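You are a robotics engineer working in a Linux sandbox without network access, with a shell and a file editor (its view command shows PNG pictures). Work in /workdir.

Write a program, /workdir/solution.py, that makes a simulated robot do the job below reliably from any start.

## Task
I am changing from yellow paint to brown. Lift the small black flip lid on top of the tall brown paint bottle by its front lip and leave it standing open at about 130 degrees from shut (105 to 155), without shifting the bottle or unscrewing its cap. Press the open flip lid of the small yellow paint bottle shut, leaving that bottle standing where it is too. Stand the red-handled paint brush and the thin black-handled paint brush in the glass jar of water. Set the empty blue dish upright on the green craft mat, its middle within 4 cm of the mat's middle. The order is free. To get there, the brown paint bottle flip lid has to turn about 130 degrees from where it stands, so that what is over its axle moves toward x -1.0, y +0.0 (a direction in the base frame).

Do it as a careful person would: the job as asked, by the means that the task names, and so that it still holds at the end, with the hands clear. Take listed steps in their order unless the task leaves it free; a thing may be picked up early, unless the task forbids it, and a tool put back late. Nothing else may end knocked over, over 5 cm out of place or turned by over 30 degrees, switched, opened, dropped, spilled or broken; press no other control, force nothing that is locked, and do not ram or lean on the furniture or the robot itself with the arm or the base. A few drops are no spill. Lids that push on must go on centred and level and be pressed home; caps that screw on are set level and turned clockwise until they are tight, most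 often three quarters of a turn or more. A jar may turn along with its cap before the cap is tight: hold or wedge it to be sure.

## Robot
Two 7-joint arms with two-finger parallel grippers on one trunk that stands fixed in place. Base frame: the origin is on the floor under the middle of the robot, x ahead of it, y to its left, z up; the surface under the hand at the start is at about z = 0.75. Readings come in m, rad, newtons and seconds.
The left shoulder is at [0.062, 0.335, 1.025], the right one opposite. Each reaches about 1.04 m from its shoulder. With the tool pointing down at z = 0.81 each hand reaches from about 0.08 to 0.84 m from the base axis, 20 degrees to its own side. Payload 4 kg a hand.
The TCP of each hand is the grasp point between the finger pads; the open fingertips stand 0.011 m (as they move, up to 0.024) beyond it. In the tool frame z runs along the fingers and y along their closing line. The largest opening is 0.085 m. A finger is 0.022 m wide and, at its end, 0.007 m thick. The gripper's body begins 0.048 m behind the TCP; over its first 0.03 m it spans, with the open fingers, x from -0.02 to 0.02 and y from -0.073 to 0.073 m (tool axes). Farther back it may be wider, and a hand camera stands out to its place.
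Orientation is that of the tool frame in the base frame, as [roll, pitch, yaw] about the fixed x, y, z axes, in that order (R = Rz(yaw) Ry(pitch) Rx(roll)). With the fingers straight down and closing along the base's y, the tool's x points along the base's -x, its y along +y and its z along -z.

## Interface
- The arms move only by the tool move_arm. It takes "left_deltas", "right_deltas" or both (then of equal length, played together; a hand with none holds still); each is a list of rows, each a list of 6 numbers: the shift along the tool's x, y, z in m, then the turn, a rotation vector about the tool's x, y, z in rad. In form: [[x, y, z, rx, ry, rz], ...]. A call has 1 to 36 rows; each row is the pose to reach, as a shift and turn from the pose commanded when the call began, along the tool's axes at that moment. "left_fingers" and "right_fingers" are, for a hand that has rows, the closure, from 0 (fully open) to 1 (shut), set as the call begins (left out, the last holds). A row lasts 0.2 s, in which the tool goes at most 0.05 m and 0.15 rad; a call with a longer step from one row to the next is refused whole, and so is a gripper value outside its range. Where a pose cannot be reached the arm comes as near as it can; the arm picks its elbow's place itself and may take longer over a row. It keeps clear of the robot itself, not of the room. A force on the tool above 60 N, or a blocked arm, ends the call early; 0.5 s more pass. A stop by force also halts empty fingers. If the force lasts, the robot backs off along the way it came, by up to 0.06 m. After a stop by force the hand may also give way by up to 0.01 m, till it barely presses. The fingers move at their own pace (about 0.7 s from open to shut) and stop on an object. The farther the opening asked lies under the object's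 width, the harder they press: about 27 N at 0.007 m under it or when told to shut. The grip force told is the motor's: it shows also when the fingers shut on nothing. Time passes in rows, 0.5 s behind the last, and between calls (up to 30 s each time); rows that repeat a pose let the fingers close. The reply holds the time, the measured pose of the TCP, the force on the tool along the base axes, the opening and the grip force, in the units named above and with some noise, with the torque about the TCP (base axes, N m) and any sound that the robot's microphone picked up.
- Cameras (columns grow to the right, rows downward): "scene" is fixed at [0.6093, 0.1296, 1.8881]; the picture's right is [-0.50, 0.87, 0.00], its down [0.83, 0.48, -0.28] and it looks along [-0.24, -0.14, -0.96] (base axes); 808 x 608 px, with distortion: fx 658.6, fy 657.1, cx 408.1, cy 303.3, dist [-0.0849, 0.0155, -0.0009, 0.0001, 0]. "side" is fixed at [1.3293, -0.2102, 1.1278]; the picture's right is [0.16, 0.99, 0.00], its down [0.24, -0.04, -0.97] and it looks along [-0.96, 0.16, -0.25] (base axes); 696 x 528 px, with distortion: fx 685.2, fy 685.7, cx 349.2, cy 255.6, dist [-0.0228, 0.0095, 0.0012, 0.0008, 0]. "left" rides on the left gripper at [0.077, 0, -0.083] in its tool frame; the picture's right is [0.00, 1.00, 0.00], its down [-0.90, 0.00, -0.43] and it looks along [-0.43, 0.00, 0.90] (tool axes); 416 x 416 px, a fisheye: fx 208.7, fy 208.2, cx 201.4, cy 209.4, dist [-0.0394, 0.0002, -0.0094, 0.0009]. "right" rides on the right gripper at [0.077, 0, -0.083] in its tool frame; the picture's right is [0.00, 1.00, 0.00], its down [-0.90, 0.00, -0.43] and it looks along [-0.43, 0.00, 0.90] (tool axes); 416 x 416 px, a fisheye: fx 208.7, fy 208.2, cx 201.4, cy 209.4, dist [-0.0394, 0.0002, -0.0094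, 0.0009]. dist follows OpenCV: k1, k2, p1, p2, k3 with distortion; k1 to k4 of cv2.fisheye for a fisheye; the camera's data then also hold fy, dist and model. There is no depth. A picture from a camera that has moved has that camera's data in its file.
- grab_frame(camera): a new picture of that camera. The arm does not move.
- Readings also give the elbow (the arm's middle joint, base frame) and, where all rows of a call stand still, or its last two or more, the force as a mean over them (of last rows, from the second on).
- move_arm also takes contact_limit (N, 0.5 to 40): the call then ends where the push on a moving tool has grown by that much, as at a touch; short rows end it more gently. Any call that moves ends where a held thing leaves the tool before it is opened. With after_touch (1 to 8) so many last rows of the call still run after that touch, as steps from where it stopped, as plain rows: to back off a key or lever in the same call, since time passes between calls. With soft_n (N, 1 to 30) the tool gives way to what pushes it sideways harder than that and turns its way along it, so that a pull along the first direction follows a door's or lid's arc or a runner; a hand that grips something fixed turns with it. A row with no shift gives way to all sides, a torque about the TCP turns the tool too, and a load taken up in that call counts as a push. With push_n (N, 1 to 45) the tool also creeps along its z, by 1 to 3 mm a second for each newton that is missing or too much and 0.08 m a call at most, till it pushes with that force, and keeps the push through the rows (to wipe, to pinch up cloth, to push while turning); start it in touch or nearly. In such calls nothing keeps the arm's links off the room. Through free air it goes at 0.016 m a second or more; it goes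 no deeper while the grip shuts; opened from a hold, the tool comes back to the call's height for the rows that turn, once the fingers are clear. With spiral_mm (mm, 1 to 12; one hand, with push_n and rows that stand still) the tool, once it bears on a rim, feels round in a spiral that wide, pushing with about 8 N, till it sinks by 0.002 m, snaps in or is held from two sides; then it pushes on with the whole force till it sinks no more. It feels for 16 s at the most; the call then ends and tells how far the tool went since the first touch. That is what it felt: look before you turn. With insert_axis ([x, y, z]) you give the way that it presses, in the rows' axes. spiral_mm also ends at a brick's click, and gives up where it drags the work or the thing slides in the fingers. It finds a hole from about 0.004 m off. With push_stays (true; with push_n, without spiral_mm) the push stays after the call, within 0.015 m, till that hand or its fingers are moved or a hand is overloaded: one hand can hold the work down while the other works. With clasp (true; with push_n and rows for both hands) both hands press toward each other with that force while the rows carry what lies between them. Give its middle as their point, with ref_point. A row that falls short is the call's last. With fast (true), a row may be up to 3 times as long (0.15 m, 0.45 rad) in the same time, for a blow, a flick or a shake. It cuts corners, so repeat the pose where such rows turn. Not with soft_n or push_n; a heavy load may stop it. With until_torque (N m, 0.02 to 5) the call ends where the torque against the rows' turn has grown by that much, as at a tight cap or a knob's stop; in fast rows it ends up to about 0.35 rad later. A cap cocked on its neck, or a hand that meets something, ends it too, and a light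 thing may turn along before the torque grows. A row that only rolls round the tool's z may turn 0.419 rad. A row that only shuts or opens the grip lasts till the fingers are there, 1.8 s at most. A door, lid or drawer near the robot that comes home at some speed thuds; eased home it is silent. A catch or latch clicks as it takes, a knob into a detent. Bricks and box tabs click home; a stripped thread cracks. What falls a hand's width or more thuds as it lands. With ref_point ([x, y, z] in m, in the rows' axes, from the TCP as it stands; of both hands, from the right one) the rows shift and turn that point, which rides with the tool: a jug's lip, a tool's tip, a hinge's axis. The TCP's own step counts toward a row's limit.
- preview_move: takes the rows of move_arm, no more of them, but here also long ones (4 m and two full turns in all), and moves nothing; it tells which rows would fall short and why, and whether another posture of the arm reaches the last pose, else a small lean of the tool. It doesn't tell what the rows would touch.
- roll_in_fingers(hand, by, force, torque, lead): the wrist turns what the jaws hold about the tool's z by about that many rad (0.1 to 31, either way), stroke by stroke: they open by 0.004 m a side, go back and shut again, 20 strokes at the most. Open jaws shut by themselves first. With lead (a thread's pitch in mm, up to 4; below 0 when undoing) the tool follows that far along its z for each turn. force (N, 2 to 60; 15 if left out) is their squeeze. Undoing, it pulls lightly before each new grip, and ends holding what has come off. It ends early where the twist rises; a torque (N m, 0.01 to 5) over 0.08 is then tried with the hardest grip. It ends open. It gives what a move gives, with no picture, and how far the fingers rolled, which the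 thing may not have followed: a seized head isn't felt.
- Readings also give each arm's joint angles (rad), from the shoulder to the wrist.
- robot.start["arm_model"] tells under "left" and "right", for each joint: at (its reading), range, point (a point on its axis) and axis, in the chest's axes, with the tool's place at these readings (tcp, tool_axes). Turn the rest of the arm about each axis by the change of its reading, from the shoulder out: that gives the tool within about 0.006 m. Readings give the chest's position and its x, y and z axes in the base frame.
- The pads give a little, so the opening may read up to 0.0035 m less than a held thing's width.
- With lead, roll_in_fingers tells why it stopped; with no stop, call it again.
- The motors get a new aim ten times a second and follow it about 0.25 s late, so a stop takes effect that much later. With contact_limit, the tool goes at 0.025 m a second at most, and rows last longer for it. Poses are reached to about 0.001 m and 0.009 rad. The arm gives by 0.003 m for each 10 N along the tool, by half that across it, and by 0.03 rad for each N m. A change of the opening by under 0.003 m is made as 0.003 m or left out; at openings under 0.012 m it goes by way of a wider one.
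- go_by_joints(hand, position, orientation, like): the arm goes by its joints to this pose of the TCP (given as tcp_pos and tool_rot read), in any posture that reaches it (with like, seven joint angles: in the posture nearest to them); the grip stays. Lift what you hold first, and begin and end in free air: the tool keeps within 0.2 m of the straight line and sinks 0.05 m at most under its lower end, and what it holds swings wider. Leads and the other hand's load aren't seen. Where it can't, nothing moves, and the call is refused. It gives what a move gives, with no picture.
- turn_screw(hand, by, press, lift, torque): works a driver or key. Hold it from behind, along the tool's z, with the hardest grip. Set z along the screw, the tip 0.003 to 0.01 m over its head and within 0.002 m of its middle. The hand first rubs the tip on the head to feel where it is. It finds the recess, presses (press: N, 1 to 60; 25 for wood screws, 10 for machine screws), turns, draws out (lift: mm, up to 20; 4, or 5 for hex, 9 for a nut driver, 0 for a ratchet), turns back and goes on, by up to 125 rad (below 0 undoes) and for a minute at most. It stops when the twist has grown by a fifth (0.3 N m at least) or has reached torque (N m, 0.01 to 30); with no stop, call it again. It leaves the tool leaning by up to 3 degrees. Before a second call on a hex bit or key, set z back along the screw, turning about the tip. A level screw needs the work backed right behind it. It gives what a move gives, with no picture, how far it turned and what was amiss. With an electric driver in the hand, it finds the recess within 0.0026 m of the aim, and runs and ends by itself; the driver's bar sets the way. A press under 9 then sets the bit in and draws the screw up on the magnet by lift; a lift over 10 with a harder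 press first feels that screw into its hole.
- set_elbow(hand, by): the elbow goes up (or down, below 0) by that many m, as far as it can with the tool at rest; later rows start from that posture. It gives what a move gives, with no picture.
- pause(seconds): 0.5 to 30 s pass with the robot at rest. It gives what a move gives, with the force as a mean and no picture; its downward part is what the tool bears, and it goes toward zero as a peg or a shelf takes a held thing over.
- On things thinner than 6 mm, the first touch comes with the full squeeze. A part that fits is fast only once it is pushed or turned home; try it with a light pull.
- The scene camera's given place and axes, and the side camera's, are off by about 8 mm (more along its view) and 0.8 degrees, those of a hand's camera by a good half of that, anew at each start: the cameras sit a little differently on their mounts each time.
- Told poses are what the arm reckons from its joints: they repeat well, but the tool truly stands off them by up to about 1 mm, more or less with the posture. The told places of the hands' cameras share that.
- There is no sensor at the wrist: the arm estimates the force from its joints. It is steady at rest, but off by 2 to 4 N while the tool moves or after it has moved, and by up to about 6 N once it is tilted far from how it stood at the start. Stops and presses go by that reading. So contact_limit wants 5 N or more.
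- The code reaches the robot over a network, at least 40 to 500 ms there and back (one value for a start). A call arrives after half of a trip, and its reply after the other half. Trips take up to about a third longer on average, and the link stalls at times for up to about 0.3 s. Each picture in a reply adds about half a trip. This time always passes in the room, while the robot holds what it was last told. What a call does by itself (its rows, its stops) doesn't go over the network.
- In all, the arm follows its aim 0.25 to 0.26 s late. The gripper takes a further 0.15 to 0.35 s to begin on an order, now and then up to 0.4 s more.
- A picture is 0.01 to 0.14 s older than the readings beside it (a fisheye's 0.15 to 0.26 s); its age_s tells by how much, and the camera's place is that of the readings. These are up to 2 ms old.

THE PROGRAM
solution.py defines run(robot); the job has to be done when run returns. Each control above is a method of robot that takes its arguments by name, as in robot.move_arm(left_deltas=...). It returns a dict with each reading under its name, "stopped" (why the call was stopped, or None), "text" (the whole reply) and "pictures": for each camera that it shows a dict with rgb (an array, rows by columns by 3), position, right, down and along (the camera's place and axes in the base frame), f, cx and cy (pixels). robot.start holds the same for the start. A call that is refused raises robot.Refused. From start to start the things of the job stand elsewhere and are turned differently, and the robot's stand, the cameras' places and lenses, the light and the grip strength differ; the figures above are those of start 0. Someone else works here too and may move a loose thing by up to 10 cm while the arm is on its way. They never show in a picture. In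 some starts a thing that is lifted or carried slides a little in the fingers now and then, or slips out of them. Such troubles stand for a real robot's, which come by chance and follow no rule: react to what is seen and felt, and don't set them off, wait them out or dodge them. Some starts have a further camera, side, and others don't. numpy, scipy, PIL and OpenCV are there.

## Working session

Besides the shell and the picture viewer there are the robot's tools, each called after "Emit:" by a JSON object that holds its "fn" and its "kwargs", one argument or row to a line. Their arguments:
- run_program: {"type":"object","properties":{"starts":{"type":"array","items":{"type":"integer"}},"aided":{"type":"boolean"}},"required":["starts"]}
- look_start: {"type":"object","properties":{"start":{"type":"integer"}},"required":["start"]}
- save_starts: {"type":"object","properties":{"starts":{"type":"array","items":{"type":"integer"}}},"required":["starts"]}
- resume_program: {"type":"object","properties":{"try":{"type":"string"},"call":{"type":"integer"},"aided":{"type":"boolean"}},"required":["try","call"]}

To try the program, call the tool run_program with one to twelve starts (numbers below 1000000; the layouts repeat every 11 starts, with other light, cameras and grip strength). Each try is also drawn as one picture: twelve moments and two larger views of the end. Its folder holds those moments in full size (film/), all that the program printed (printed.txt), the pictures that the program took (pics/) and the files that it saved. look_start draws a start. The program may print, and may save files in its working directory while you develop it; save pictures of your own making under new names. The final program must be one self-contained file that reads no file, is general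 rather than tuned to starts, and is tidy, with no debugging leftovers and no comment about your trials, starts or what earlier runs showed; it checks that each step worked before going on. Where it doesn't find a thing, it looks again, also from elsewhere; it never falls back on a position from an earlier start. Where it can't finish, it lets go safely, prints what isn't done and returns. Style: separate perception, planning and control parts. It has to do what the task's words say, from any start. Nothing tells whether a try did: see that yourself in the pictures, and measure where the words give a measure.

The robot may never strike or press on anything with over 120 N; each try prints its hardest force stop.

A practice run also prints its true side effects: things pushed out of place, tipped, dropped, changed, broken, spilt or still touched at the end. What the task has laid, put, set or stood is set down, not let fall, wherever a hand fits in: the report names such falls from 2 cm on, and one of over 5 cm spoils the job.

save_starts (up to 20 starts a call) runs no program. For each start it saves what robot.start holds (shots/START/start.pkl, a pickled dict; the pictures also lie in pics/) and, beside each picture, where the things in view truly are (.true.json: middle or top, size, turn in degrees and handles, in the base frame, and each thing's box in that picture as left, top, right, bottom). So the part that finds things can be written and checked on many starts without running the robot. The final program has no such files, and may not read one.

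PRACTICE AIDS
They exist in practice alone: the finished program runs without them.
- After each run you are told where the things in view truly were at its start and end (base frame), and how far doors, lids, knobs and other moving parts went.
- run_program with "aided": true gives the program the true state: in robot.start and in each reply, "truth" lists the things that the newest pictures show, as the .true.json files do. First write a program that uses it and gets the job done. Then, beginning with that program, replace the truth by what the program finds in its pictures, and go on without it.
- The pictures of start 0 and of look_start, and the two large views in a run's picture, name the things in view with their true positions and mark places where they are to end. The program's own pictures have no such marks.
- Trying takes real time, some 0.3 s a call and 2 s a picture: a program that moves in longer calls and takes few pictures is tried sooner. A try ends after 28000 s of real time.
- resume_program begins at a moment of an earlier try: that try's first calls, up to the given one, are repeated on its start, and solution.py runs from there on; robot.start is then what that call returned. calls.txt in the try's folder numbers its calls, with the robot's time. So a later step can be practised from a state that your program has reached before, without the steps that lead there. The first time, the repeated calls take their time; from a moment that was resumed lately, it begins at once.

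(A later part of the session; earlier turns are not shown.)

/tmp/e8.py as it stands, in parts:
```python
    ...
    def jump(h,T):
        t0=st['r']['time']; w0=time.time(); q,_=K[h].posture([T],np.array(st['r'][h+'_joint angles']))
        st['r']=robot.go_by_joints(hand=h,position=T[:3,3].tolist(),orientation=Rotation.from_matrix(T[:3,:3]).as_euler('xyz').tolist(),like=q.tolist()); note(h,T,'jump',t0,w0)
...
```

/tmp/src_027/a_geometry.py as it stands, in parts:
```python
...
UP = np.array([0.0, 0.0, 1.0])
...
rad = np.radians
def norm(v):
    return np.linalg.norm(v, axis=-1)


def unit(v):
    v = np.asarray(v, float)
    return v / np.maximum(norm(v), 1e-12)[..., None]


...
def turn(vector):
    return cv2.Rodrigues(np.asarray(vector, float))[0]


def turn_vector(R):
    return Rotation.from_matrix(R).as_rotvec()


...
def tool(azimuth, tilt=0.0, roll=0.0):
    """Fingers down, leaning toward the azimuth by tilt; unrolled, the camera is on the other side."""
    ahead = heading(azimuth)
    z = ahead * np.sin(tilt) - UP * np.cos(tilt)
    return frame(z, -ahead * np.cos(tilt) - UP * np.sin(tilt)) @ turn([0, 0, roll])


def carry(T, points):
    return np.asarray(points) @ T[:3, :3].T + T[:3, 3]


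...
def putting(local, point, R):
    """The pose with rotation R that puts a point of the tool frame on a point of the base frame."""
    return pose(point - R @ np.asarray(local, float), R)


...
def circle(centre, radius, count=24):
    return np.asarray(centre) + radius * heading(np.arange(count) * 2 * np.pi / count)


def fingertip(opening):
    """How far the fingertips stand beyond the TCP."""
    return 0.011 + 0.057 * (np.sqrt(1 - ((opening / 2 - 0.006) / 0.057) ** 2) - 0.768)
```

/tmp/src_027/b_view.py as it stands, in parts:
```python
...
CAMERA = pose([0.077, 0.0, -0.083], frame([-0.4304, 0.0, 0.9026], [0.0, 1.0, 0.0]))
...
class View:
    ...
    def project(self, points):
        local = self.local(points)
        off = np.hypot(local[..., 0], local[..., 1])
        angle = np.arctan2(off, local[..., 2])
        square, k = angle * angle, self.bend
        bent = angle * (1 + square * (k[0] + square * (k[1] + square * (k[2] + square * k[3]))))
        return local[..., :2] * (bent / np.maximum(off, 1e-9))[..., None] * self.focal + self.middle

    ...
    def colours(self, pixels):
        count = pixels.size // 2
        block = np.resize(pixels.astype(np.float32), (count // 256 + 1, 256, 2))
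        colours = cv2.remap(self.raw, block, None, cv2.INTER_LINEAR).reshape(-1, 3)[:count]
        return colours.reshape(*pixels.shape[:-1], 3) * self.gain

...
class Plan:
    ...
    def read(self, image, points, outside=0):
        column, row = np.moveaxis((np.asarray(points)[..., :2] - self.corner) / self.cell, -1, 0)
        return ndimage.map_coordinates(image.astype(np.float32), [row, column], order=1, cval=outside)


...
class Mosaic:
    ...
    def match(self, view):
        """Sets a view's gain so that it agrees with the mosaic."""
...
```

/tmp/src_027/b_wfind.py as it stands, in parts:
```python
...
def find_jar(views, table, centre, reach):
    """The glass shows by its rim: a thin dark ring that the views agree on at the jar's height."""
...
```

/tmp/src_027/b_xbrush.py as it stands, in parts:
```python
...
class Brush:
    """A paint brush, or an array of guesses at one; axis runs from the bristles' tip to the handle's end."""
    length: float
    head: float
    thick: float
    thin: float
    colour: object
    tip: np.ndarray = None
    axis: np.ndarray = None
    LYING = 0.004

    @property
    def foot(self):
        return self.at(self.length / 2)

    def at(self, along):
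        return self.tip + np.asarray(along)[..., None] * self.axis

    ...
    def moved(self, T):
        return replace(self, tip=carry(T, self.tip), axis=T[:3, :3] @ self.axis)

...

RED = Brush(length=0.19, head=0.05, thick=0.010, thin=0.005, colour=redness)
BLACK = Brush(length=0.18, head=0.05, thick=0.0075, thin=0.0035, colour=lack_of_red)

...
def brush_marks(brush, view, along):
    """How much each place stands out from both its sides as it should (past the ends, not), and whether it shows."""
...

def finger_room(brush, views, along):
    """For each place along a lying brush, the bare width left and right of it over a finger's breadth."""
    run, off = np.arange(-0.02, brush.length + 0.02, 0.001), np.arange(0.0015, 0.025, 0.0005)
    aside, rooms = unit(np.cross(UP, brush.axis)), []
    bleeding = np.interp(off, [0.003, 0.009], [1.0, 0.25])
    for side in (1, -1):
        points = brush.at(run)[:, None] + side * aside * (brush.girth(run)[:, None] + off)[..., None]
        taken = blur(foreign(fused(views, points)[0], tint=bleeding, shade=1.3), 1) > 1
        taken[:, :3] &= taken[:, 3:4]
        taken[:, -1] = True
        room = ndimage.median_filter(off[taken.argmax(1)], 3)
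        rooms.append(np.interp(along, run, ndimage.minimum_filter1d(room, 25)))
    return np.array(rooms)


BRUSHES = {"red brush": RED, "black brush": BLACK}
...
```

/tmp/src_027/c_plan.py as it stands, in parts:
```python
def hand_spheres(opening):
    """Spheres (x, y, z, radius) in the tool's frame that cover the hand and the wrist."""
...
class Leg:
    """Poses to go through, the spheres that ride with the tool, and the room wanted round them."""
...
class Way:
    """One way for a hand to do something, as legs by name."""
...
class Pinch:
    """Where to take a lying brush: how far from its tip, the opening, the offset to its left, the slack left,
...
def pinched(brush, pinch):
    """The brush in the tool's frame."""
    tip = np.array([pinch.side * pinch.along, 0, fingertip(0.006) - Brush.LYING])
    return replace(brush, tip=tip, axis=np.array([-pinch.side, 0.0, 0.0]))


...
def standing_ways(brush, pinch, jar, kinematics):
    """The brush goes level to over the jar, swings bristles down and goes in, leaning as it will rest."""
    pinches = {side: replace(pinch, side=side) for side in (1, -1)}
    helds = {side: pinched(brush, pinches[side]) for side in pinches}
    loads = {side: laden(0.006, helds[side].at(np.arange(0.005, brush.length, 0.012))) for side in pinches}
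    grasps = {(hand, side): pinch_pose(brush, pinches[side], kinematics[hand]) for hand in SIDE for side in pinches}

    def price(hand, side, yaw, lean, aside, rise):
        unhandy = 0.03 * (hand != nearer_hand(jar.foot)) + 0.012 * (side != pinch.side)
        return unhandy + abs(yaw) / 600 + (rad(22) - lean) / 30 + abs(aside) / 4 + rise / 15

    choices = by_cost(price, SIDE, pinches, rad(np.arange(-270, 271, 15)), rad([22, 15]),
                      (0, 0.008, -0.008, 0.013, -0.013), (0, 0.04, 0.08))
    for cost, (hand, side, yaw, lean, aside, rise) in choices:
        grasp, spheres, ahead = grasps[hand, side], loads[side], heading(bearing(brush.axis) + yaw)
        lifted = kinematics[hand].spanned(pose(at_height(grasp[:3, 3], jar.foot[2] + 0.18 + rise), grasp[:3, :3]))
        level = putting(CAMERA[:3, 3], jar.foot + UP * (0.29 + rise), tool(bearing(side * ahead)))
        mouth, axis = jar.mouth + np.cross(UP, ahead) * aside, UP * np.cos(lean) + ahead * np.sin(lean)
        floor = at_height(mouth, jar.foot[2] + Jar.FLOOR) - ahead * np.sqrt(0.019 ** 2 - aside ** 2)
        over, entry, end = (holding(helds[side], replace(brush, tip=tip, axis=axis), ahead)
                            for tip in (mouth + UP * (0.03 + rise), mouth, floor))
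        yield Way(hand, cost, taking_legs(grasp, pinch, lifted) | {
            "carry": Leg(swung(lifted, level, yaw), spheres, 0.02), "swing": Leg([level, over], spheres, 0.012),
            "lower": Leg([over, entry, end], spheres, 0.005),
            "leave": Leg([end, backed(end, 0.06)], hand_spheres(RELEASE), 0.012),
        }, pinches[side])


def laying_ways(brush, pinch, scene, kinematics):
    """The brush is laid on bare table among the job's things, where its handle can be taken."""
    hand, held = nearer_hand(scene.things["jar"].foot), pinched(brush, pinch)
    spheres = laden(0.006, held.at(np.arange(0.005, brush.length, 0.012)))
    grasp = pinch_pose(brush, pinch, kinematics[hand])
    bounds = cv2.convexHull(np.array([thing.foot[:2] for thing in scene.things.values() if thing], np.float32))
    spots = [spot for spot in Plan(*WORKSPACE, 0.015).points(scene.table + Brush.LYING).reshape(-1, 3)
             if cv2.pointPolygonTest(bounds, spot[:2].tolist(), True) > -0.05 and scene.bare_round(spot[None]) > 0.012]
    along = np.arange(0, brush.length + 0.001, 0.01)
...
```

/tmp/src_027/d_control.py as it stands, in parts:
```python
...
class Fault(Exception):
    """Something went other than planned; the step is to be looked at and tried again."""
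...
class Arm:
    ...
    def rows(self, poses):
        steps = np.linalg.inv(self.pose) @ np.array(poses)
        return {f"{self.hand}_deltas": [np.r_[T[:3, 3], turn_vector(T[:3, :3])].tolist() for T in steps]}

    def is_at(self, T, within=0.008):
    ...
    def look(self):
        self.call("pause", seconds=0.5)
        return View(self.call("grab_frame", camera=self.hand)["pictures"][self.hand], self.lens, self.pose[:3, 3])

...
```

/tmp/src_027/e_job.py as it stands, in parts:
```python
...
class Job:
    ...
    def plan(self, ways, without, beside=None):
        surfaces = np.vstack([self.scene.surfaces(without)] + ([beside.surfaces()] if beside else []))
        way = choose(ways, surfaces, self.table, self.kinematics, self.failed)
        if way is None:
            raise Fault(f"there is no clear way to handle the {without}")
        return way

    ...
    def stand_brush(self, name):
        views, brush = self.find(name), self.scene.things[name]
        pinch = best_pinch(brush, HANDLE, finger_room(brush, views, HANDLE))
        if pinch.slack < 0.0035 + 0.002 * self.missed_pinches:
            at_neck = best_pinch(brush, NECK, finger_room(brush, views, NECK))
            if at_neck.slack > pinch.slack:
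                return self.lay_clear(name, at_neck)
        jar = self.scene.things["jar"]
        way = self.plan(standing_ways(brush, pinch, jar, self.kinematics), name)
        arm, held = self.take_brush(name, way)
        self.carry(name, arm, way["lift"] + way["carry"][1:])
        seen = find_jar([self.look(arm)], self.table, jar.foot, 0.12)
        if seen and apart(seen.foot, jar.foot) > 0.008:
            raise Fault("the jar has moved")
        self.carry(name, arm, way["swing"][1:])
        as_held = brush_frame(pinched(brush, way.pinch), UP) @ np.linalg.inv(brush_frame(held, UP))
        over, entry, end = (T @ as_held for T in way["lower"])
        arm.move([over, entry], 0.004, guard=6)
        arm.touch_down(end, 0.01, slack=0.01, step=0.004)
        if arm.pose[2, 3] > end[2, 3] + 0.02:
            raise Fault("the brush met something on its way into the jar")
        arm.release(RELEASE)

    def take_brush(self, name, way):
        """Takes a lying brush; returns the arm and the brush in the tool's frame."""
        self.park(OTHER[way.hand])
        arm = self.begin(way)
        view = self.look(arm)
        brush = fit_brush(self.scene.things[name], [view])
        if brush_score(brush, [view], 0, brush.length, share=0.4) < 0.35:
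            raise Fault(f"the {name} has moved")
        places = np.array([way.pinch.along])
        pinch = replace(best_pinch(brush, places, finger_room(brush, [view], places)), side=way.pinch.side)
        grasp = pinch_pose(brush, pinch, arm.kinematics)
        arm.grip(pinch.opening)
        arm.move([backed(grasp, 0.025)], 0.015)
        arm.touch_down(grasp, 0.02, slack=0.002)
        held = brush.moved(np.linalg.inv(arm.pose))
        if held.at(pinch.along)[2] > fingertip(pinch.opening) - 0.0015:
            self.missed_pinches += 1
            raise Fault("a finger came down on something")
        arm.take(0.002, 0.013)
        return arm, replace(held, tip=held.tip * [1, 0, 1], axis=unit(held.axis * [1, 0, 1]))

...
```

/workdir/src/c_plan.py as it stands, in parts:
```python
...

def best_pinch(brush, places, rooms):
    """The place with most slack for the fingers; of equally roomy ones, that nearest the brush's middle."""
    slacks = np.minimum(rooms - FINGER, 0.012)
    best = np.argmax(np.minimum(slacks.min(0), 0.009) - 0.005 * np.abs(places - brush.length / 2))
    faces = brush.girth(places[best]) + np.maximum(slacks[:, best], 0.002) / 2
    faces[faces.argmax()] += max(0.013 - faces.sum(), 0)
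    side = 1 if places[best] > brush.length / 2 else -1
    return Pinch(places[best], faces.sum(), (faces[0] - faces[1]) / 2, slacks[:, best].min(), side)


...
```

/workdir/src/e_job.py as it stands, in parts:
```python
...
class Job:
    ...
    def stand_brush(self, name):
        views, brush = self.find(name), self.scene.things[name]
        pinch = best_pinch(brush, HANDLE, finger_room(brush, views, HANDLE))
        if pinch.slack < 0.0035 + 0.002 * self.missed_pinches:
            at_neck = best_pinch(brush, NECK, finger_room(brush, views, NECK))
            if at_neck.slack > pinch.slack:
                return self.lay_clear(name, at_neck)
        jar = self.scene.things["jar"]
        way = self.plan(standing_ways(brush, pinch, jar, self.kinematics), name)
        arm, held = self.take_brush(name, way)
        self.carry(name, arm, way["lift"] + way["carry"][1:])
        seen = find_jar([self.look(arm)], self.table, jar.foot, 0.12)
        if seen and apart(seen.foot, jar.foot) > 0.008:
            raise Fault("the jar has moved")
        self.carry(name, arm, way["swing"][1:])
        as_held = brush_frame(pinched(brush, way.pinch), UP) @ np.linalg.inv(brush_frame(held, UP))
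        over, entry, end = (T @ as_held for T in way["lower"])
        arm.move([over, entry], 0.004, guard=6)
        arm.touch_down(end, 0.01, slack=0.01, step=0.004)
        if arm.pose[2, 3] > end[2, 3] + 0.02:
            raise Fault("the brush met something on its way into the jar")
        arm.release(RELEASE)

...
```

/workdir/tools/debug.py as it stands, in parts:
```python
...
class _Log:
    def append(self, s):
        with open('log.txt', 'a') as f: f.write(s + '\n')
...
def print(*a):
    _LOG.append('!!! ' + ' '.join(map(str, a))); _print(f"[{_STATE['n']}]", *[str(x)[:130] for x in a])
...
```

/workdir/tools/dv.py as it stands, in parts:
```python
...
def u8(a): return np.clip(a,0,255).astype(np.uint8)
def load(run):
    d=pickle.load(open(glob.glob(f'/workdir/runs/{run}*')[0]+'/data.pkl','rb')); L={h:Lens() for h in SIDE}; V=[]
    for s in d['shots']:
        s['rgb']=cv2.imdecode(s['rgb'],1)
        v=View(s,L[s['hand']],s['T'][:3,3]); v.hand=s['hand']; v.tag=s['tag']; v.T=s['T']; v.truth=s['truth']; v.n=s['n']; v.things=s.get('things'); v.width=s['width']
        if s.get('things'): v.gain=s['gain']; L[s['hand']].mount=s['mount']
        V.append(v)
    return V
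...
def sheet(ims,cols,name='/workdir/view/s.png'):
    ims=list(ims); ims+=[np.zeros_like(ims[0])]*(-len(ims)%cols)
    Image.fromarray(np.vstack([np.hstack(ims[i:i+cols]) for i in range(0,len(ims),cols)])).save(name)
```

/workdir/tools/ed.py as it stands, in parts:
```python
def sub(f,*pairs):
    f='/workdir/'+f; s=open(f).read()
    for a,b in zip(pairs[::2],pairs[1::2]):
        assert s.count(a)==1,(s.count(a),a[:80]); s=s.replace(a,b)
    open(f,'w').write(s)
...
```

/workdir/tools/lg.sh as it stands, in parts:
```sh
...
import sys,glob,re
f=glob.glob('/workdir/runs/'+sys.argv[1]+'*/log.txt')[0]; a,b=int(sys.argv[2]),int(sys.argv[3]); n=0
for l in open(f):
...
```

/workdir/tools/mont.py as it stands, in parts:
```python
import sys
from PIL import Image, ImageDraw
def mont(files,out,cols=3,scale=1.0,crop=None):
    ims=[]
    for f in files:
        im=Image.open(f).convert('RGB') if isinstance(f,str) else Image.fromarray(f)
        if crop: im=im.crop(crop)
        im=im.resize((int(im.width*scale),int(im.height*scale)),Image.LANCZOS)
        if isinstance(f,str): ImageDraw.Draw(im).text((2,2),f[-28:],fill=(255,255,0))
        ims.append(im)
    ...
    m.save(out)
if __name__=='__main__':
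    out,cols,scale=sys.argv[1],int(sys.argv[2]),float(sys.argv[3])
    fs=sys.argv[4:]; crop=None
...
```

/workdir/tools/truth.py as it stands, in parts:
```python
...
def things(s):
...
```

```bash
cd /workdir; cat > /tmp/b.py <<'E'
exec(open('/workdir/tools/dv.py').read())
import re
D=[]
for r in sorted(glob.glob('runs/02[467]_*')):
    r=os.path.basename(r)
    V=load(r); log=open('runs/'+r+'/log.txt').read().split('\n')
    for i,v in enumerate(V):
        if v.tag.startswith('stand_brush>look'):
            u=V[i-1]; assert 'take_brush' in u.tag
            j=max(k for k,l in enumerate(log) if re.match(r'\d+ ',l) and int(l.split()[0])<v.n)
            name=[l for l in log[:j] if '# find' in l and 'brush' in l][-1].split()[2]+' brush'
            along=float([l for l in log[:j] if 'best_pinch' in l][-1].split()[2])
            side=-1 if u.things[name]['axis']@u.T[:3,0]>0 else 1
            import copy
            v.lens=copy.deepcopy(v.lens)
            D.append(dict(run=r,n=v.n,name=name,along=along,side=side,view=v))
pickle.dump(D,open('/tmp/held.pkl','wb'))
ims=[]
for d in D[::3]+[d for d in D if d['run'].endswith('142')]:
    v=d['view']; im=np.ascontiguousarray(cv2.resize(u8(v.raw*v.gain)[0:416,170:240],None,fx=2.2,fy=2.2))
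    for al in range(-70,40,10):
        p=v.project(carry(v.tool,CAMERA[:3,3]+0.1*np.array([np.sin(rad(al)),0,np.cos(rad(al))])))
        y=int(p[1]*2.2); x=int((p[0]-170)*2.2); cv2.putText(im,str(al),(0,y+4),0,0.4,(255,255,0),1); cv2.circle(im,(x,y),1,(0,255,0),-1)
    cv2.putText(im,f"{d['along']} {d['side']}",(40,12),0,0.4,(255,255,0),1); ims.append(im)
sheet(ims[-11:],11)
E
python3 /tmp/b.py
```

```text
(no output)
```

View /workdir/view/s.png

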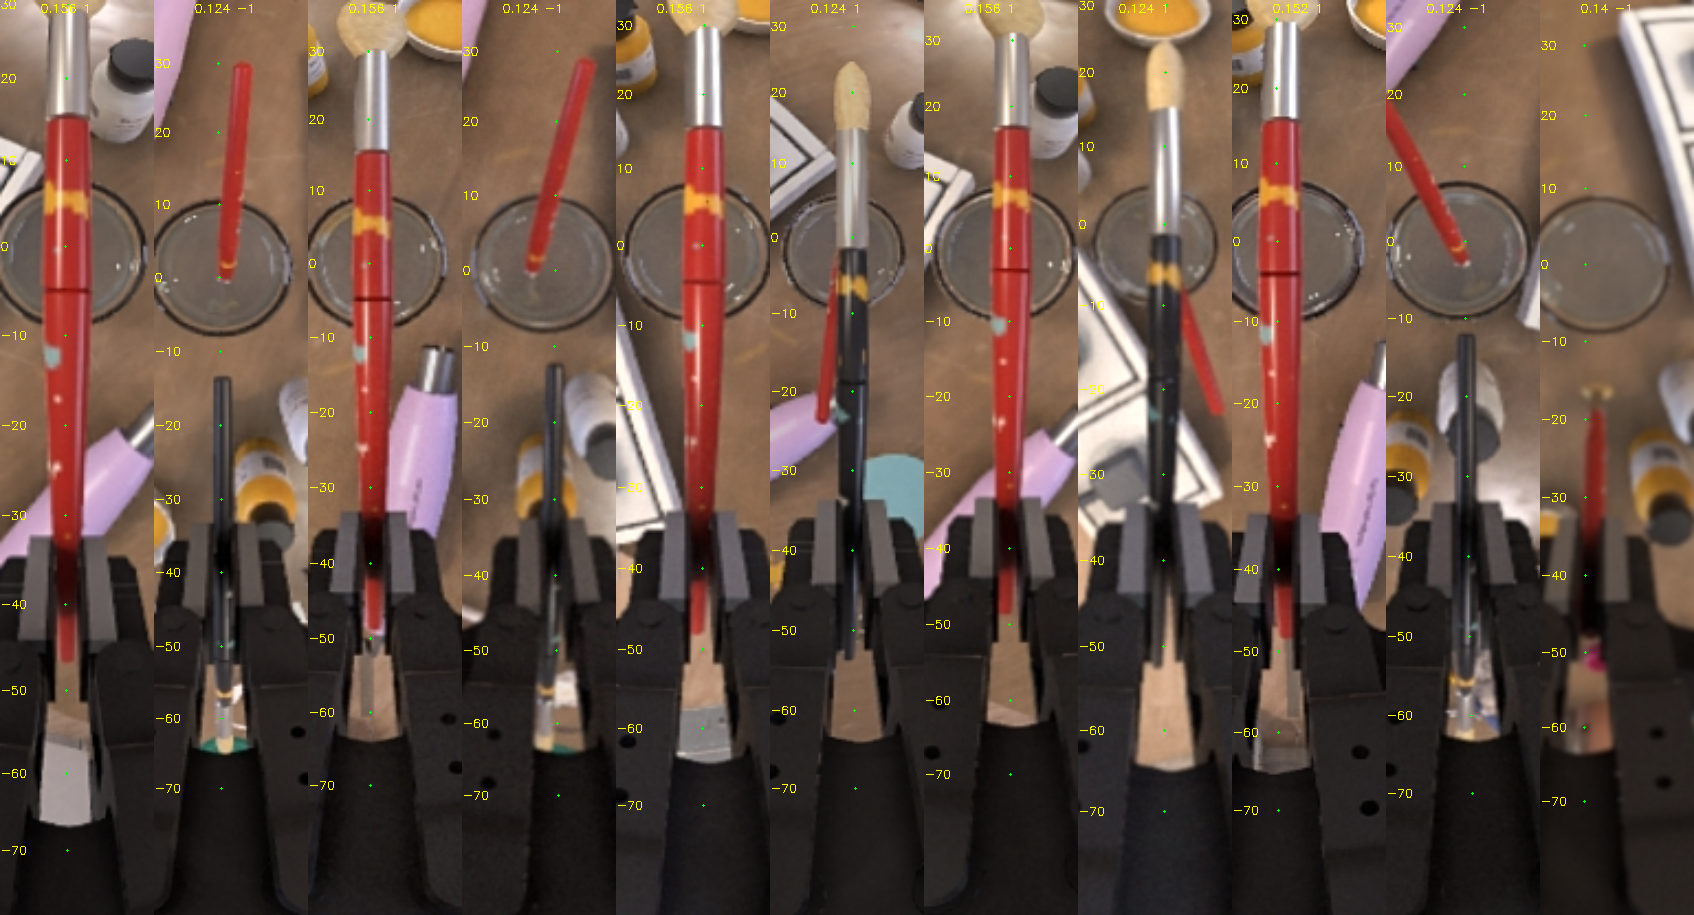

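```bash
cd /workdir; cat > /tmp/c.py <<'E'
exec(open('/workdir/tools/dv.py').read())
D=pickle.load(open('/tmp/held.pkl','rb'))
def table(held, along0, view, bias=0.25):
    grid=np.array(list(itertools.product(rad(np.arange(-12,103,3)),np.arange(-0.009,0.0091,0.003),(-0.001,0,0.001))))
    droop,slide,off=grid.T[:,:,None,None]
    axis=np.sign(held.axis[0])*np.cos(droop)*[1,0,0]-np.sin(droop)*UP
    g=replace(held,tip=held.at(along0)+off*[0,1,0]-(along0+slide)*axis,axis=axis)
    along=np.arange(0.001,held.length,0.002)
    rays=g.at(along)-CAMERA[:3,3]; al=np.degrees(np.arctan2(rays[...,0],rays[...,2]))
    w=np.abs(np.gradient(al,axis=1))*(((al>-32)&(al<28))|((al>-62)&(al<-53)))
    gb=replace(g,tip=carry(view.tool,g.tip),axis=g.axis@view.tool[:3,:3].T)
    m=brush_marks(gb,view,along)[0]
    return grid,((m-bias)*w).sum(1)
if __name__=='__main__':
  for d in D:
    held=pinched(BRUSHES[d['name']],Pinch(d['along'],0,0,0,d['side']))
    grid,s=table(held,d['along'],d['view']); i=s.argmax(); nom=s[np.abs(grid[:,0])<rad(4)].max(); far=s[np.abs(grid[:,0])>rad(14)].max()
    print(d['run'][-3:],d['name'][:3],d['along'],d['side'],'best %4.0f %5.1f %4.1f  score %5.1f margin %5.1f far %5.1f'%(np.degrees(grid[i,0]),grid[i,1]*1000,grid[i,2]*1000,s[i],s[i]-nom,far-nom))
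E
python3 /tmp/c.py
```

```text
119 red 0.156 1 best    9   9.0  1.0  score  43.1 margin   0.2 far  -2.2
119 bla 0.124 -1 best   18  -6.0  0.0  score  10.8 margin   3.1 far   3.1
120 red 0.156 1 best    0   6.0  1.0  score  44.2 margin   0.0 far  -5.0
120 bla 0.124 1 best    3   0.0  1.0  score  32.0 margin   0.0 far  -3.4
121 red 0.156 1 best    6   3.0  0.0  score  44.7 margin   0.1 far  -1.5
121 bla 0.124 -1 best   27  -9.0  1.0  score   7.8 margin   0.7 far   0.7
122 red 0.156 1 best    6   6.0  0.0  score  44.0 margin   0.5 far  -2.3
122 bla 0.124 -1 best    3   0.0 -1.0  score  14.4 margin   0.0 far  -0.8
123 red 0.152 1 best   12   9.0  0.0  score  40.6 margin   2.7 far   0.1
123 bla 0.124 -1 best   21  -9.0 -1.0  score  12.3 margin   0.2 far   0.2
124 red 0.156 1 best   -3   0.0  0.0  score  43.5 margin   0.0 far  -5.3
124 bla 0.124 1 best   -3   0.0  0.0  score  30.5 margin   0.0 far  -2.2
125 red 0.152 1 best    3   3.0  1.0  score  42.7 margin   0.0 far  -1.0
125 bla 0.124 1 best    0   0.0  0.0  score  30.6 margin   0.0 far  -2.7
126 red 0.156 1 best   -3   0.0  0.0  score  43.8 margin   0.0 far  -2.7
126 bla 0.124 -1 best   21  -6.0  0.0  score  13.2 margin   1.3 far   1.3
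127 red 0.156 1 best    9   9.0  1.0  score  42.8 margin   0.6 far  -2.9
127 bla 0.124 -1 best   21  -9.0 -1.0  score  13.9 margin   7.1 far   7.1
128 red 0.152 1 best    3   3.0  0.0  score  40.0 margin   0.0 far  -3.4
128 bla 0.124 -1 best   15  -9.0  0.0  score  13.9 margin   2.0 far   2.0
129 red 0.156 1 best   -9  -3.0  1.0  score  43.6 margin   0.0 far  -3.7
129 bla 0.124 -1 best    3   0.0  0.0  score  14.0 margin   0.0 far  -0.4
130 red 0.152 1 best    9   9.0  1.0  score  41.4 margin   0.7 far  -2.2
130 bla 0.124 -1 best   15  -3.0  0.0  score   6.7 margin   2.5 far   2.5
131 red 0.124 -1 best   -6   6.0  0.0  score  21.3 margin   0.1 far  -3.7
131 bla 0.124 1 best    3   0.0  0.0  score  31.0 margin   0.0 far  -4.7
132 red 0.156 1 best    9   9.0  1.0  score  44.2 margin   0.5 far  -1.4
132 bla 0.124 -1 best   -3   3.0 -1.0  score  11.5 margin   0.0 far  -4.4
133 red 0.156 1 best   -3   0.0  0.0  score  43.7 margin   0.0 far  -2.7
133 bla 0.124 -1 best   21  -9.0  0.0  score  14.4 margin   2.6 far   2.6
134 red 0.156 1 best    3   3.0  1.0  score  37.2 margin   0.0 far  -2.2
134 bla 0.124 1 best    6   3.0  0.0  score  23.4 margin   0.7 far  -3.2
135 red 0.156 1 best    0   0.0  0.0  score  44.6 margin   0.0 far  -1.6
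135 bla 0.124 -1 best   15  -3.0  0.0  score  15.0 margin   0.2 far   0.2
136 red 0.156 1 best    6   3.0 -1.0  score  42.8 margin   0.6 far  -0.5
136 bla 0.124 -1 best    3   0.0  1.0  score  12.1 margin   0.0 far  -0.4
137 red 0.156 1 best    6   3.0  0.0  score  44.4 margin   0.2 far  -1.6
137 bla 0.124 -1 best   -3   3.0 -1.0  score  16.1 margin   0.0 far  -2.3
138 red 0.156 1 best    6   3.0  1.0  score  44.6 margin   0.1 far  -1.5
138 bla 0.124 -1 best   21  -9.0 -1.0  score  14.6 margin   3.7 far   3.7
139 red 0.156 1 best    9   9.0  1.0  score  43.9 margin   0.6 far  -5.2
139 bla 0.124 -1 best   24  -9.0  0.0  score  14.2 margin   5.7 far   5.7
140 red 0.156 1 best    0   0.0  0.0  score  44.3 margin   0.0 far  -2.9
140 bla 0.124 -1 best    3   0.0  0.0  score  15.5 margin   0.0 far  -1.0
141 red 0.156 1 best    9   9.0  1.0  score  41.6 margin   4.8 far  -1.3
141 bla 0.124 1 best    9   6.0  1.0  score  24.5 margin   2.7 far   2.0
141 bla 0.124 -1 best    3   0.0  0.0  score  14.5 margin   0.0 far  -0.5
142 red 0.14 -1 best  -12   9.0  0.0  score  12.2 margin   0.4 far  -1.1
143 red 0.156 1 best    3   6.0  1.0  score  40.7 margin   0.0 far  -8.4
143 bla 0.124 -1 best   21  -6.0  1.0  score   8.0 margin   3.9 far   3.9
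144 red 0.156 1 best    9   9.0  1.0  score  43.3 margin   0.3 far  -3.3
144 bla 0.124 1 best    6   3.0  1.0  score  31.8 margin   1.2 far  -2.2
145 red 0.156 1 best   12   9.0 -1.0  score  41.9 margin   3.2 far  -0.1
145 bla 0.148 1 best    6   3.0  1.0  score  34.5 margin   0.7 far   0.4
146 red 0.152 1 best  -12   0.0  1.0  score  44.5 margin   0.4 far  -4.3
146 bla 0.124 -1 best   24  -9.0  1.0  score  13.9 margin   0.5 far   0.5
147 red 0.156 1 best    9   9.0 -1.0  score  40.9 margin   1.1 far  -3.3
147 bla 0.124 -1 best   21  -9.0  1.0  score  13.2 margin   1.8 far   1.8
148 red 0.156 1 best    6   9.0  0.0  score  43.7 margin   0.4 far  -6.0
148 bla 0.124 -1 best   -3   0.0  1.0  score  14.8 margin   0.0 far  -1.5
```

```bash
cd /workdir; cat > /tmp/c.py <<'E'
exec(open('/workdir/tools/dv.py').read())
D=pickle.load(open('/tmp/held.pkl','rb'))
def ends(held, view, least):
    brush=held.moved(view.tool); along=np.arange(brush.head-0.012,brush.length+0.012,0.0005)
    px=view.project(brush.at(along)+np.multiply.outer([0,-0.0015,0.0015],view.tool[:3,1])[:,None])
    val=brush.colour(view.colours(px)).max(0); ok=val>least
    e=view.project(brush.at([brush.head,brush.length])); d=np.sign(e[1,1]-e[0,1])
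    i=np.flatnonzero(ok)
    if not len(i): return 99,99,0,0
    zone=[val[(along>brush.head)&(along<brush.length)&(norm(px[0]-q)<10)].max() for q in e]
    return d*(px[0,i[0],1]-e[0,1]), d*(e[1,1]-px[0,i[-1],1]), *zone
if __name__=='__main__':
  for d in sorted(D,key=lambda d:(d['name'],d['side'])):
    held=pinched(BRUSHES[d['name']],Pinch(d['along'],0,0,0,d['side']))
    print(d['run'][-3:],d['name'][:3],d['along'],d['side'],'%5.1f %5.1f   %.2f %.2f'%ends(held,d['view'],0.8 if d['name'][0]=='r' else -4.6))
E
python3 /tmp/c.py | paste - -
```

```text
119 bla 0.124 -1  -2.1 -11.2   -4.22 -4.04	121 bla 0.124 -1  -3.0 -11.9   -4.18 -4.16
122 bla 0.124 -1  -3.4 -10.0   -4.04 -4.19	123 bla 0.124 -1   3.8 -10.8   -4.24 -4.22
126 bla 0.124 -1   1.9  -9.9   -4.25 -4.31	127 bla 0.124 -1  -0.0 -14.5   -4.20 -4.86
128 bla 0.124 -1   0.6  -7.0   -4.18 -4.48	129 bla 0.124 -1   2.6   6.7   -4.19 -4.51
130 bla 0.124 -1   2.5 -10.9   -4.21 -4.33	132 bla 0.124 -1  -3.6  -8.1   -4.22 -4.37
133 bla 0.124 -1  -2.9  -6.5   -4.11 -4.09	135 bla 0.124 -1   1.2 -13.6   -4.26 -4.30
136 bla 0.124 -1   3.8   5.2   -4.35 -4.49	137 bla 0.124 -1  -4.9 -11.0   -4.21 -4.28
138 bla 0.124 -1   4.1 -14.0   -4.22 -4.34	139 bla 0.124 -1  -3.7 -11.9   -4.09 -4.33
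140 bla 0.124 -1  -2.2  -8.8   -4.15 -4.28	141 bla 0.124 -1  -3.8  -5.7   -4.13 -4.16
143 bla 0.124 -1  -4.1  -9.2   -4.13 -4.29	146 bla 0.124 -1  -3.4 -11.0   -4.15 -4.03
147 bla 0.124 -1  -1.3  -7.7   -4.28 -4.10	148 bla 0.124 -1  -2.3  -1.1   -4.32 -4.37
120 bla 0.124 1  -1.0  -0.7   -4.32 -4.36	124 bla 0.124 1   0.0  -0.0   -4.31 -4.11
125 bla 0.124 1   0.0  -0.4   -4.12 -4.14	131 bla 0.124 1   2.8   1.1   -4.38 -4.34
134 bla 0.124 1   0.0   0.7   -4.04 -4.00	141 bla 0.124 1  -1.0  -0.0   -4.20 -3.98
144 bla 0.124 1  -2.0   3.2   -4.17 -4.53	145 bla 0.148 1  -0.9  -0.0   -4.18 -3.87
131 red 0.124 -1  -7.0  14.8   0.99 0.23	142 red 0.14 -1  22.0  16.2   0.44 0.26
119 red 0.156 1   1.8  -1.4   1.13 1.06	120 red 0.156 1  -6.8   0.5   1.07 1.07
121 red 0.156 1   1.7  -0.9   1.07 1.02	122 red 0.156 1  -2.5  -0.9   1.11 1.12
123 red 0.152 1   0.9  -2.2   1.07 1.09	124 red 0.156 1  -0.9  -1.9   1.06 1.03
125 red 0.152 1   0.9  -2.2   1.08 1.07	126 red 0.156 1   0.0  -0.5   1.10 1.07
127 red 0.156 1   0.0  -1.9   1.12 0.99	128 red 0.152 1  -0.9  -3.1   1.06 0.97
129 red 0.156 1   0.0  -1.9   1.09 1.00	130 red 0.152 1   0.0  -0.9   1.06 1.01
132 red 0.156 1   0.0  -0.9   1.08 1.09	133 red 0.156 1   0.0  -0.0   1.13 1.10
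134 red 0.156 1   0.9  -2.7   1.13 1.10	135 red 0.156 1   0.0  -2.6   1.08 1.05
136 red 0.156 1   1.6  -1.3   1.06 1.01	137 red 0.156 1   1.7  -2.3   1.11 1.12
138 red 0.156 1   0.0  -0.4   1.08 1.06	139 red 0.156 1  -1.7  -0.0   1.07 0.95
140 red 0.156 1   0.9  -1.4   1.13 1.05	141 red 0.156 1  -0.8  -1.4   1.04 1.01
143 red 0.156 1  -3.2  -0.5   1.11 1.17	144 red 0.156 1   0.0  -1.9   1.04 1.07
145 red 0.156 1   0.0  -2.7   1.13 1.18	146 red 0.152 1  -7.0   0.9   1.13 1.14
147 red 0.156 1   0.8   0.5   1.08 1.04	148 red 0.156 1  -4.1   1.0   1.11 1.12
```

```bash
cd /workdir; cat > /tmp/d.py <<'E'
exec(open('/tmp/c.py').read().split("if __name__")[0])
ims=[]
for d in D:
    if d['side']<0 and d['run'][-3:] in ('127','128','129','136','131','142','119','146','138','126'):
        held=pinched(BRUSHES[d['name']],Pinch(d['along'],0,0,0,d['side']))
        v=d['view']; k=3; im=np.ascontiguousarray(cv2.resize(u8(v.raw*v.gain)[130:370,175:230],None,fx=k,fy=k))
        for p in v.project(held.moved(v.tool).at([held.head,held.length])):
            y=int((p[1]-130+.5)*k); cv2.line(im,(0,y),(55,y),(0,255,0),1)
        cv2.putText(im,d['run'][-3:],(40,12),0,0.4,(255,255,0),1); ims.append(im)
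sheet(ims,10)
E
python3 /tmp/d.py; for r in 026_start127 026_start129 026_start131; do grep -A12 "plan right.* z0 \[ *-\?0\.\? " runs/$r/log.txt | grep "best_pinch\|take>grip\|touch_down\|stand_brush>carry" | tail -5 | sed 's/  */ /g' | cut -c1-130; done
```

```text
275 t484 r move stand_brush>carry>move [ 0.5253 -0.2949 1.0279] F[-0.4 1.4 -1.9] w0.0064 
 # best_pinch 0.124 open 0.0175 off 0.0000 slack 0.0120 (0s)
359 t652 r move stand_brush>take_brush>take>grip [ 0.543 -0.1147 0.7739] F[0.2 0.1 0.9] w0.0061 
360 t657 r move stand_brush>carry>move [ 0.5047 -0.4083 0.9983] F[ 1.6 -0.1 -0.2] w0.0061 
363 t661 r move stand_brush>carry>move [ 0.54 -0.3255 1.0411] F[-0.4 0.1 -0.7] w0.0061 
 # best_pinch 0.124 open 0.0175 off 0.0000 slack 0.0120 (0s)
358 t692 r move stand_brush>take_brush>take>grip [ 0.4766 -0.1611 0.7742] F[ 0.1 -1.4 -0.8] w0.0059 
359 t698 r move stand_brush>carry>move [ 0.491 -0.2817 0.9515] F[ 0.8 -1.1 -1.3] w0.0059 
360 t699 r move stand_brush>carry>move [ 0.4932 -0.3105 0.958 ] F[ 1.1 0.3 -0.2] w0.0059 
363 t704 r move stand_brush>carry>move [ 0.4846 -0.4 1.0007] F[0. 0.8 0.4] w0.0059 
 # best_pinch 0.124 open 0.0175 off 0.0000 slack 0.0120 (0s)
513 t869 r move stand_brush>take_brush>take>grip [ 0.6261 -0.0312 0.7738] F[ 0.4 -0.9 -0.1] w0.0065 
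514 t874 r move stand_brush>carry>move [ 0.4411 -0.3474 0.9926] F[-0.4 -0.5 -0.2] w0.0065 
515 t875 r move stand_brush>carry>move [ 0.4056 -0.4097 0.9977] F[-0.2 -0.8 0.9] w0.0065 
518 t880 r move stand_brush>carry>move [ 0.4249 -0.364 1.0394] F[ 2.7 -0.4 -1.9] w0.0065 
```

View /workdir/view/s.png

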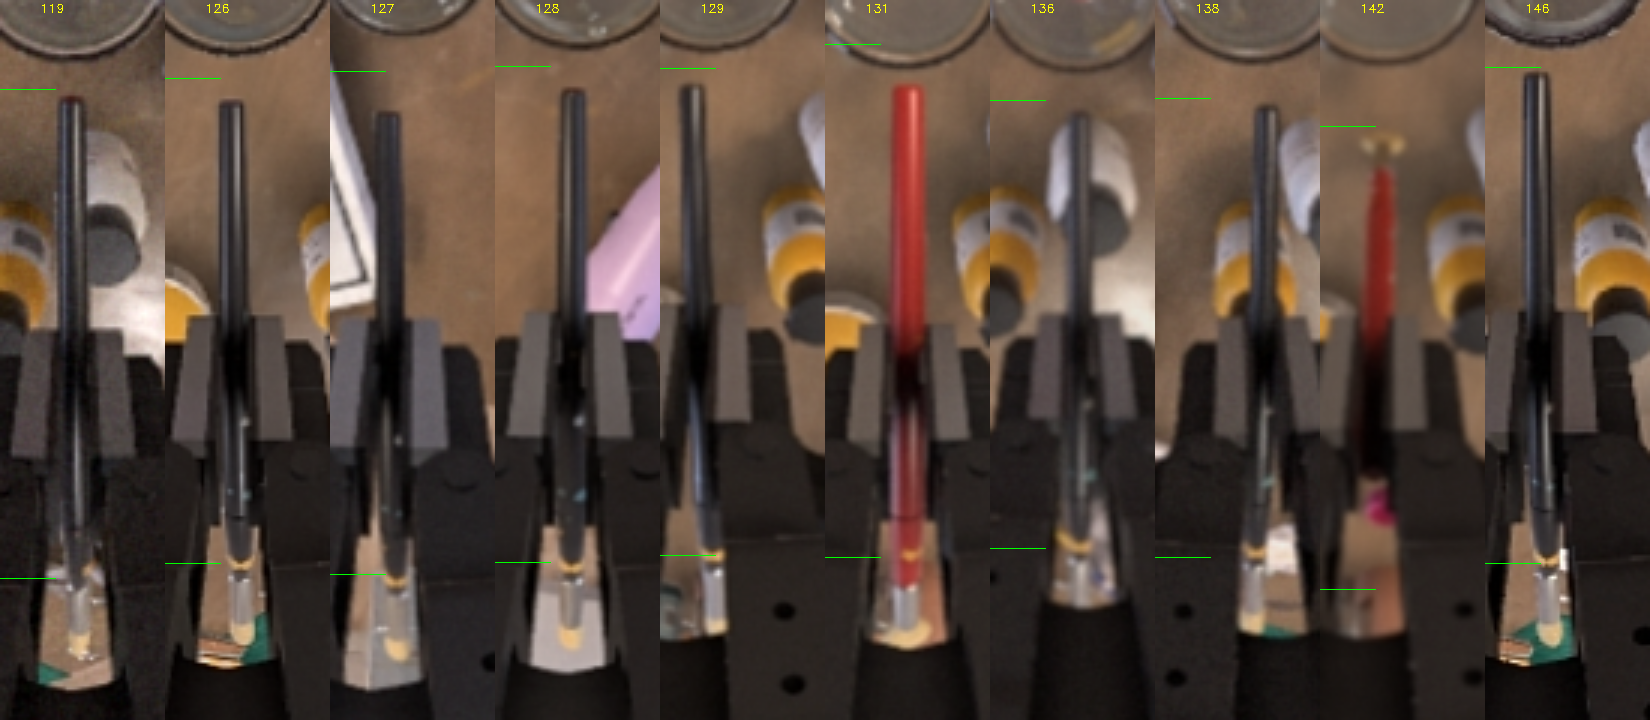

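```bash
cd /workdir; cat > /tmp/e.py <<'E'
import sys; sys.path.insert(0,'/workdir/tools')
from ed import *
f='/workdir/src/b_xbrush.py'
sub(f,'''    """A paint brush, or an array of guesses at one; axis runs from the bristles' tip to the handle's end."""''',
'''    """A paint brush, or an array of guesses at one; axis runs from the bristles' tip to the handle's end.

    colour is the measure by which its handle stands out, and plain the value above which that is beyond doubt.
    """''')
sub(f,'''    colour: object
''','''    colour: object
    plain: float
''')
sub(f,'colour=redness)','colour=redness, plain=0.7)')
sub(f,'colour=lack_of_red)','colour=lack_of_red, plain=-4.65)')
sub(f,'''def finger_room(''','''def sits_as_taken(held, view):
    """Whether the handle of a held brush shows up to both its ends, which draw in if it turns in the fingers."""
    spine = held.at(np.arange(held.head, held.length, 0.0005))
    pixels = view.project(carry(view.tool, [spine + [0, aside, 0] for aside in (0, -0.0015, 0.0015)]))
    handle = pixels[0, held.colour(view.colours(pixels)).max(0) > held.plain]
    return (norm(handle - pixels[0, 0]) < 12).any() and (norm(handle - pixels[0, -1]) < 25).any()


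def finger_room(''')
f='/workdir/src/c_plan.py'
sub(f,'''    """The brush goes level to over the jar, swings bristles down and goes in, leaning as it will rest."""''',
'''    """The brush goes level to over the jar, swings bristles down and goes in, leaning as it will rest.

    It is carried so high that it clears the jar even if it should come to hang from the fingers.
    """''')
sub(f,'jar.foot[2] + 0.18 + rise)','jar.foot[2] + 0.277)')
sub(f,'jar.foot + UP * (0.29 + rise), tool','jar.foot + UP * 0.36, tool')
sub(f,'''def laying_ways(''','''def returning_ways(hand, grasp, pinch):
    """The fingers come down leaning toward the bristles, so that a brush that hangs from them slides out flat."""
    tips = [0, 0, fingertip(0.006)]
    for tilt in rad([40, 30, 20, 0]):
        poses = [putting(tips, carry(grasp, tips) + UP * rise, grasp[:3, :3] @ turn([0, pinch.side * tilt * share, 0]))
                 for rise, share in ((0.2, 1), (0.09, 1), (0.02, 0))]
        yield Way(hand, (rad(40) - tilt) / 20, {"lower": Leg(poses, hand_spheres(0.006), 0.005)})


def laying_ways(''')
f='/workdir/src/e_job.py'
sub(f,'''        self.carry(name, arm, way["lift"] + way["carry"][1:])
        seen = find_jar([self.look(arm)], self.table, jar.foot, 0.12)
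''','''        seen = find_jar([self.carry_brush(name, held, way["lift"] + way["carry"][1:])], self.table, jar.foot, 0.12)
''')
sub(f,'''        self.carry(name, arm, way["swing"][1:])
''','''        self.carry_brush(name, held, way["swing"][1:])
''')
sub(f,'''    def take_brush(''','''    def carry_brush(self, name, held, poses):
        """Carries a brush on and returns the view from there; one that has turned in the fingers is laid back."""
        way, arm = self.way, self.arms[self.way.hand]
        self.carry(name, arm, poses)
        view = self.look(arm)
        if not sits_as_taken(held, view):
            down = self.plan(returning_ways(way.hand, arm.trail[0], way.pinch), name)
            arm.trail[1:] = down.poses[::-1] + way["carry"]
            raise Fault("the brush has turned in the fingers")
        return view

    def take_brush(''')
f='/workdir/src/d_control.py'
sub(f,'''        steps = np.linalg.inv(self.pose) @ np.array(poses)
        return {f"{self.hand}_deltas": [np.r_[T[:3, 3], turn_vector(T[:3, :3])].tolist() for T in steps]}
''','''        """The poses as steps from the tool's; the turns run on past half a turn without a jump."""
        rows, spin = [], np.zeros(3)
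        for T in np.linalg.inv(self.pose) @ np.array(poses):
            short = turn_vector(T[:3, :3])
            options = np.array([short, short - 2 * np.pi * unit(short)])
            spin = options[norm(options - spin).argmin()]
            rows.append(np.r_[T[:3, 3], spin].tolist())
        return {f"{self.hand}_deltas": rows}
''')
E
python3 /tmp/e.py; grep -n "def match" -A16 src/b_view.py; cat tools/only_dish.py; cat tools/build.sh; sed -n '322,326p;362,368p' runs/027_start142/calls.txt
```

```text
120:def matched_rays(views, table):
121-    """Spots that two views share, as columns: view, other view, the ray in the one's axes, in the other's."""
122-    plan = Plan(*WORKSPACE, 0.0015)
123-    floor, patterns, masks = plan.points(table), [], []
124-    for view in views:
125-        colours, seen = view.sample(floor)
126-        grey = np.log(colours @ LUMA + 10)
127-        patterns.append((128 + 127 * np.tanh(4 * (blur(grey, 0.8) - blur(grey, 5)))).astype(np.uint8))
128-        masks.append(shrink(seen & (apart(floor, view.eye) < 0.33), 9))
129-    matches = []
130-    for a, b in itertools.combinations(range(len(views)), 2):
131-        shared = (masks[a] & masks[b]).astype(np.uint8)
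132-        here = cv2.goodFeaturesToTrack(patterns[a], 150, 0.02, 8, mask=shared, blockSize=7)
133-        if here is None:
134-            continue
135-        there = cv2.calcOpticalFlowPyrLK(patterns[a], patterns[b], here, None, winSize=(15, 15), maxLevel=2)[0]
136-        for p, q in zip(here[:, 0].tolist(), there[:, 0].tolist()):
--
237:    def match(self, view):
238-        """Sets a view's gain so that it agrees with the mosaic."""
239-        floor = self.floor[::2, ::2]
240-        colours, seen = view.sample(floor)
241-        seen &= (self.count[::2, ::2] > 2) & (apart(floor, view.eye) < 2 * (view.eye[2] - self.table))
242-        if seen.sum() > 200:
243-            ratio = np.log((self.colours[::2, ::2][seen] + 1) / (colours[seen] + 1))
244-            view.gain = (view.gain * np.exp(commonest(ratio))).astype(np.float32)
245-
246-
247-def standing_heights(views, mosaic):
248-    """The height of whatever stands on the table, on the tall side, by carving with the views' outlines."""
249-    flat, size = np.log(mosaic.colours + 20), mosaic.plan.shape
250-    unlike, layers = np.zeros((len(views), *size), np.float32), np.zeros((len(views), *size, 2), np.float32)
251-    near = np.zeros(unlike.shape, bool)
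252-    for i, view in enumerate(views):
253-        colours, shown = view.sample(mosaic.floor)
_init = Job.__init__
def _only(self, robot):
    _init(self, robot); self.steps = {k: v for k, v in self.steps.items() if 'dish' in k}
Job.__init__ = _only
for _n in BRUSHES: del FINDERS[_n]
_CAP = 250
#!/bin/bash
cd /workdir
python3 - "$@" <<'P'
import glob,sys
parts=[open(f).read().strip('\n') for f in sorted(glob.glob('src/[a-e]_*.py'))]
s='\n\n\n'.join(parts)+'\n'
if len(sys.argv)>1: s+=open('tools/debug.py').read()+''.join(open(f).read() for f in sys.argv[2:])
open('solution.py','w').write(s); compile(s,'solution.py','exec'); print(s.count('\n'),'lines')
P
322 597.1 s move_arm
323 598.3 s move_arm
324 599.6 s move_arm
325 601.6 s move_arm
326 603.8 s go_by_joints
362 649.8 s move_arm
363 651.0 s pause
364 651.3 s grab_frame
365 657.3 s move_arm
366 659.4 s go_by_joints
367 659.7 s preview_move
368 661.9 s go_by_jointsTraceback (most recent call last):
  File "/tmp/e.py", line 4, in <module>
    sub(f,'''    """A paint brush, or an array of guesses at one; axis runs from the bristles' tip to the handle's end."""''',
    ~~~^^^^^^^^^^^^^^^^^^^^^^^^^^^^^^^^^^^^^^^^^^^^^^^^^^^^^^^^^^^^^^^^^^^^^^^^^^^^^^^^^^^^^^^^^^^^^^^^^^^^^^^^^^^^^^^^^^^^^^^
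    '''    """A paint brush, or an array of guesses at one; axis runs from the bristles' tip to the handle's end.
    ^^^^^^^^^^^^^^^^^^^^^^^^^^^^^^^^^^^^^^^^^^^^^^^^^^^^^^^^^^^^^^^^^^^^^^^^^^^^^^^^^^^^^^^^^^^^^^^^^^^^^^^^^^^^^
    
    
        colour is the measure by which its handle stands out, and plain the value above which that is beyond doubt.
        ^^^^^^^^^^^^^^^^^^^^^^^^^^^^^^^^^^^^^^^^^^^^^^^^^^^^^^^^^^^^^^^^^^^^^^^^^^^^^^^^^^^^^^^^^^^^^^^^^^^^^^^^^^^
        """''')
        ^^^^^^^
  File "/workdir/tools/ed.py", line 2, in sub
    f='/workdir/'+f; s=open(f).read()
                       ~~~~^^^
FileNotFoundError: [Errno 2] No such file or directory: '/workdir//workdir/src/b_xbrush.py'
```

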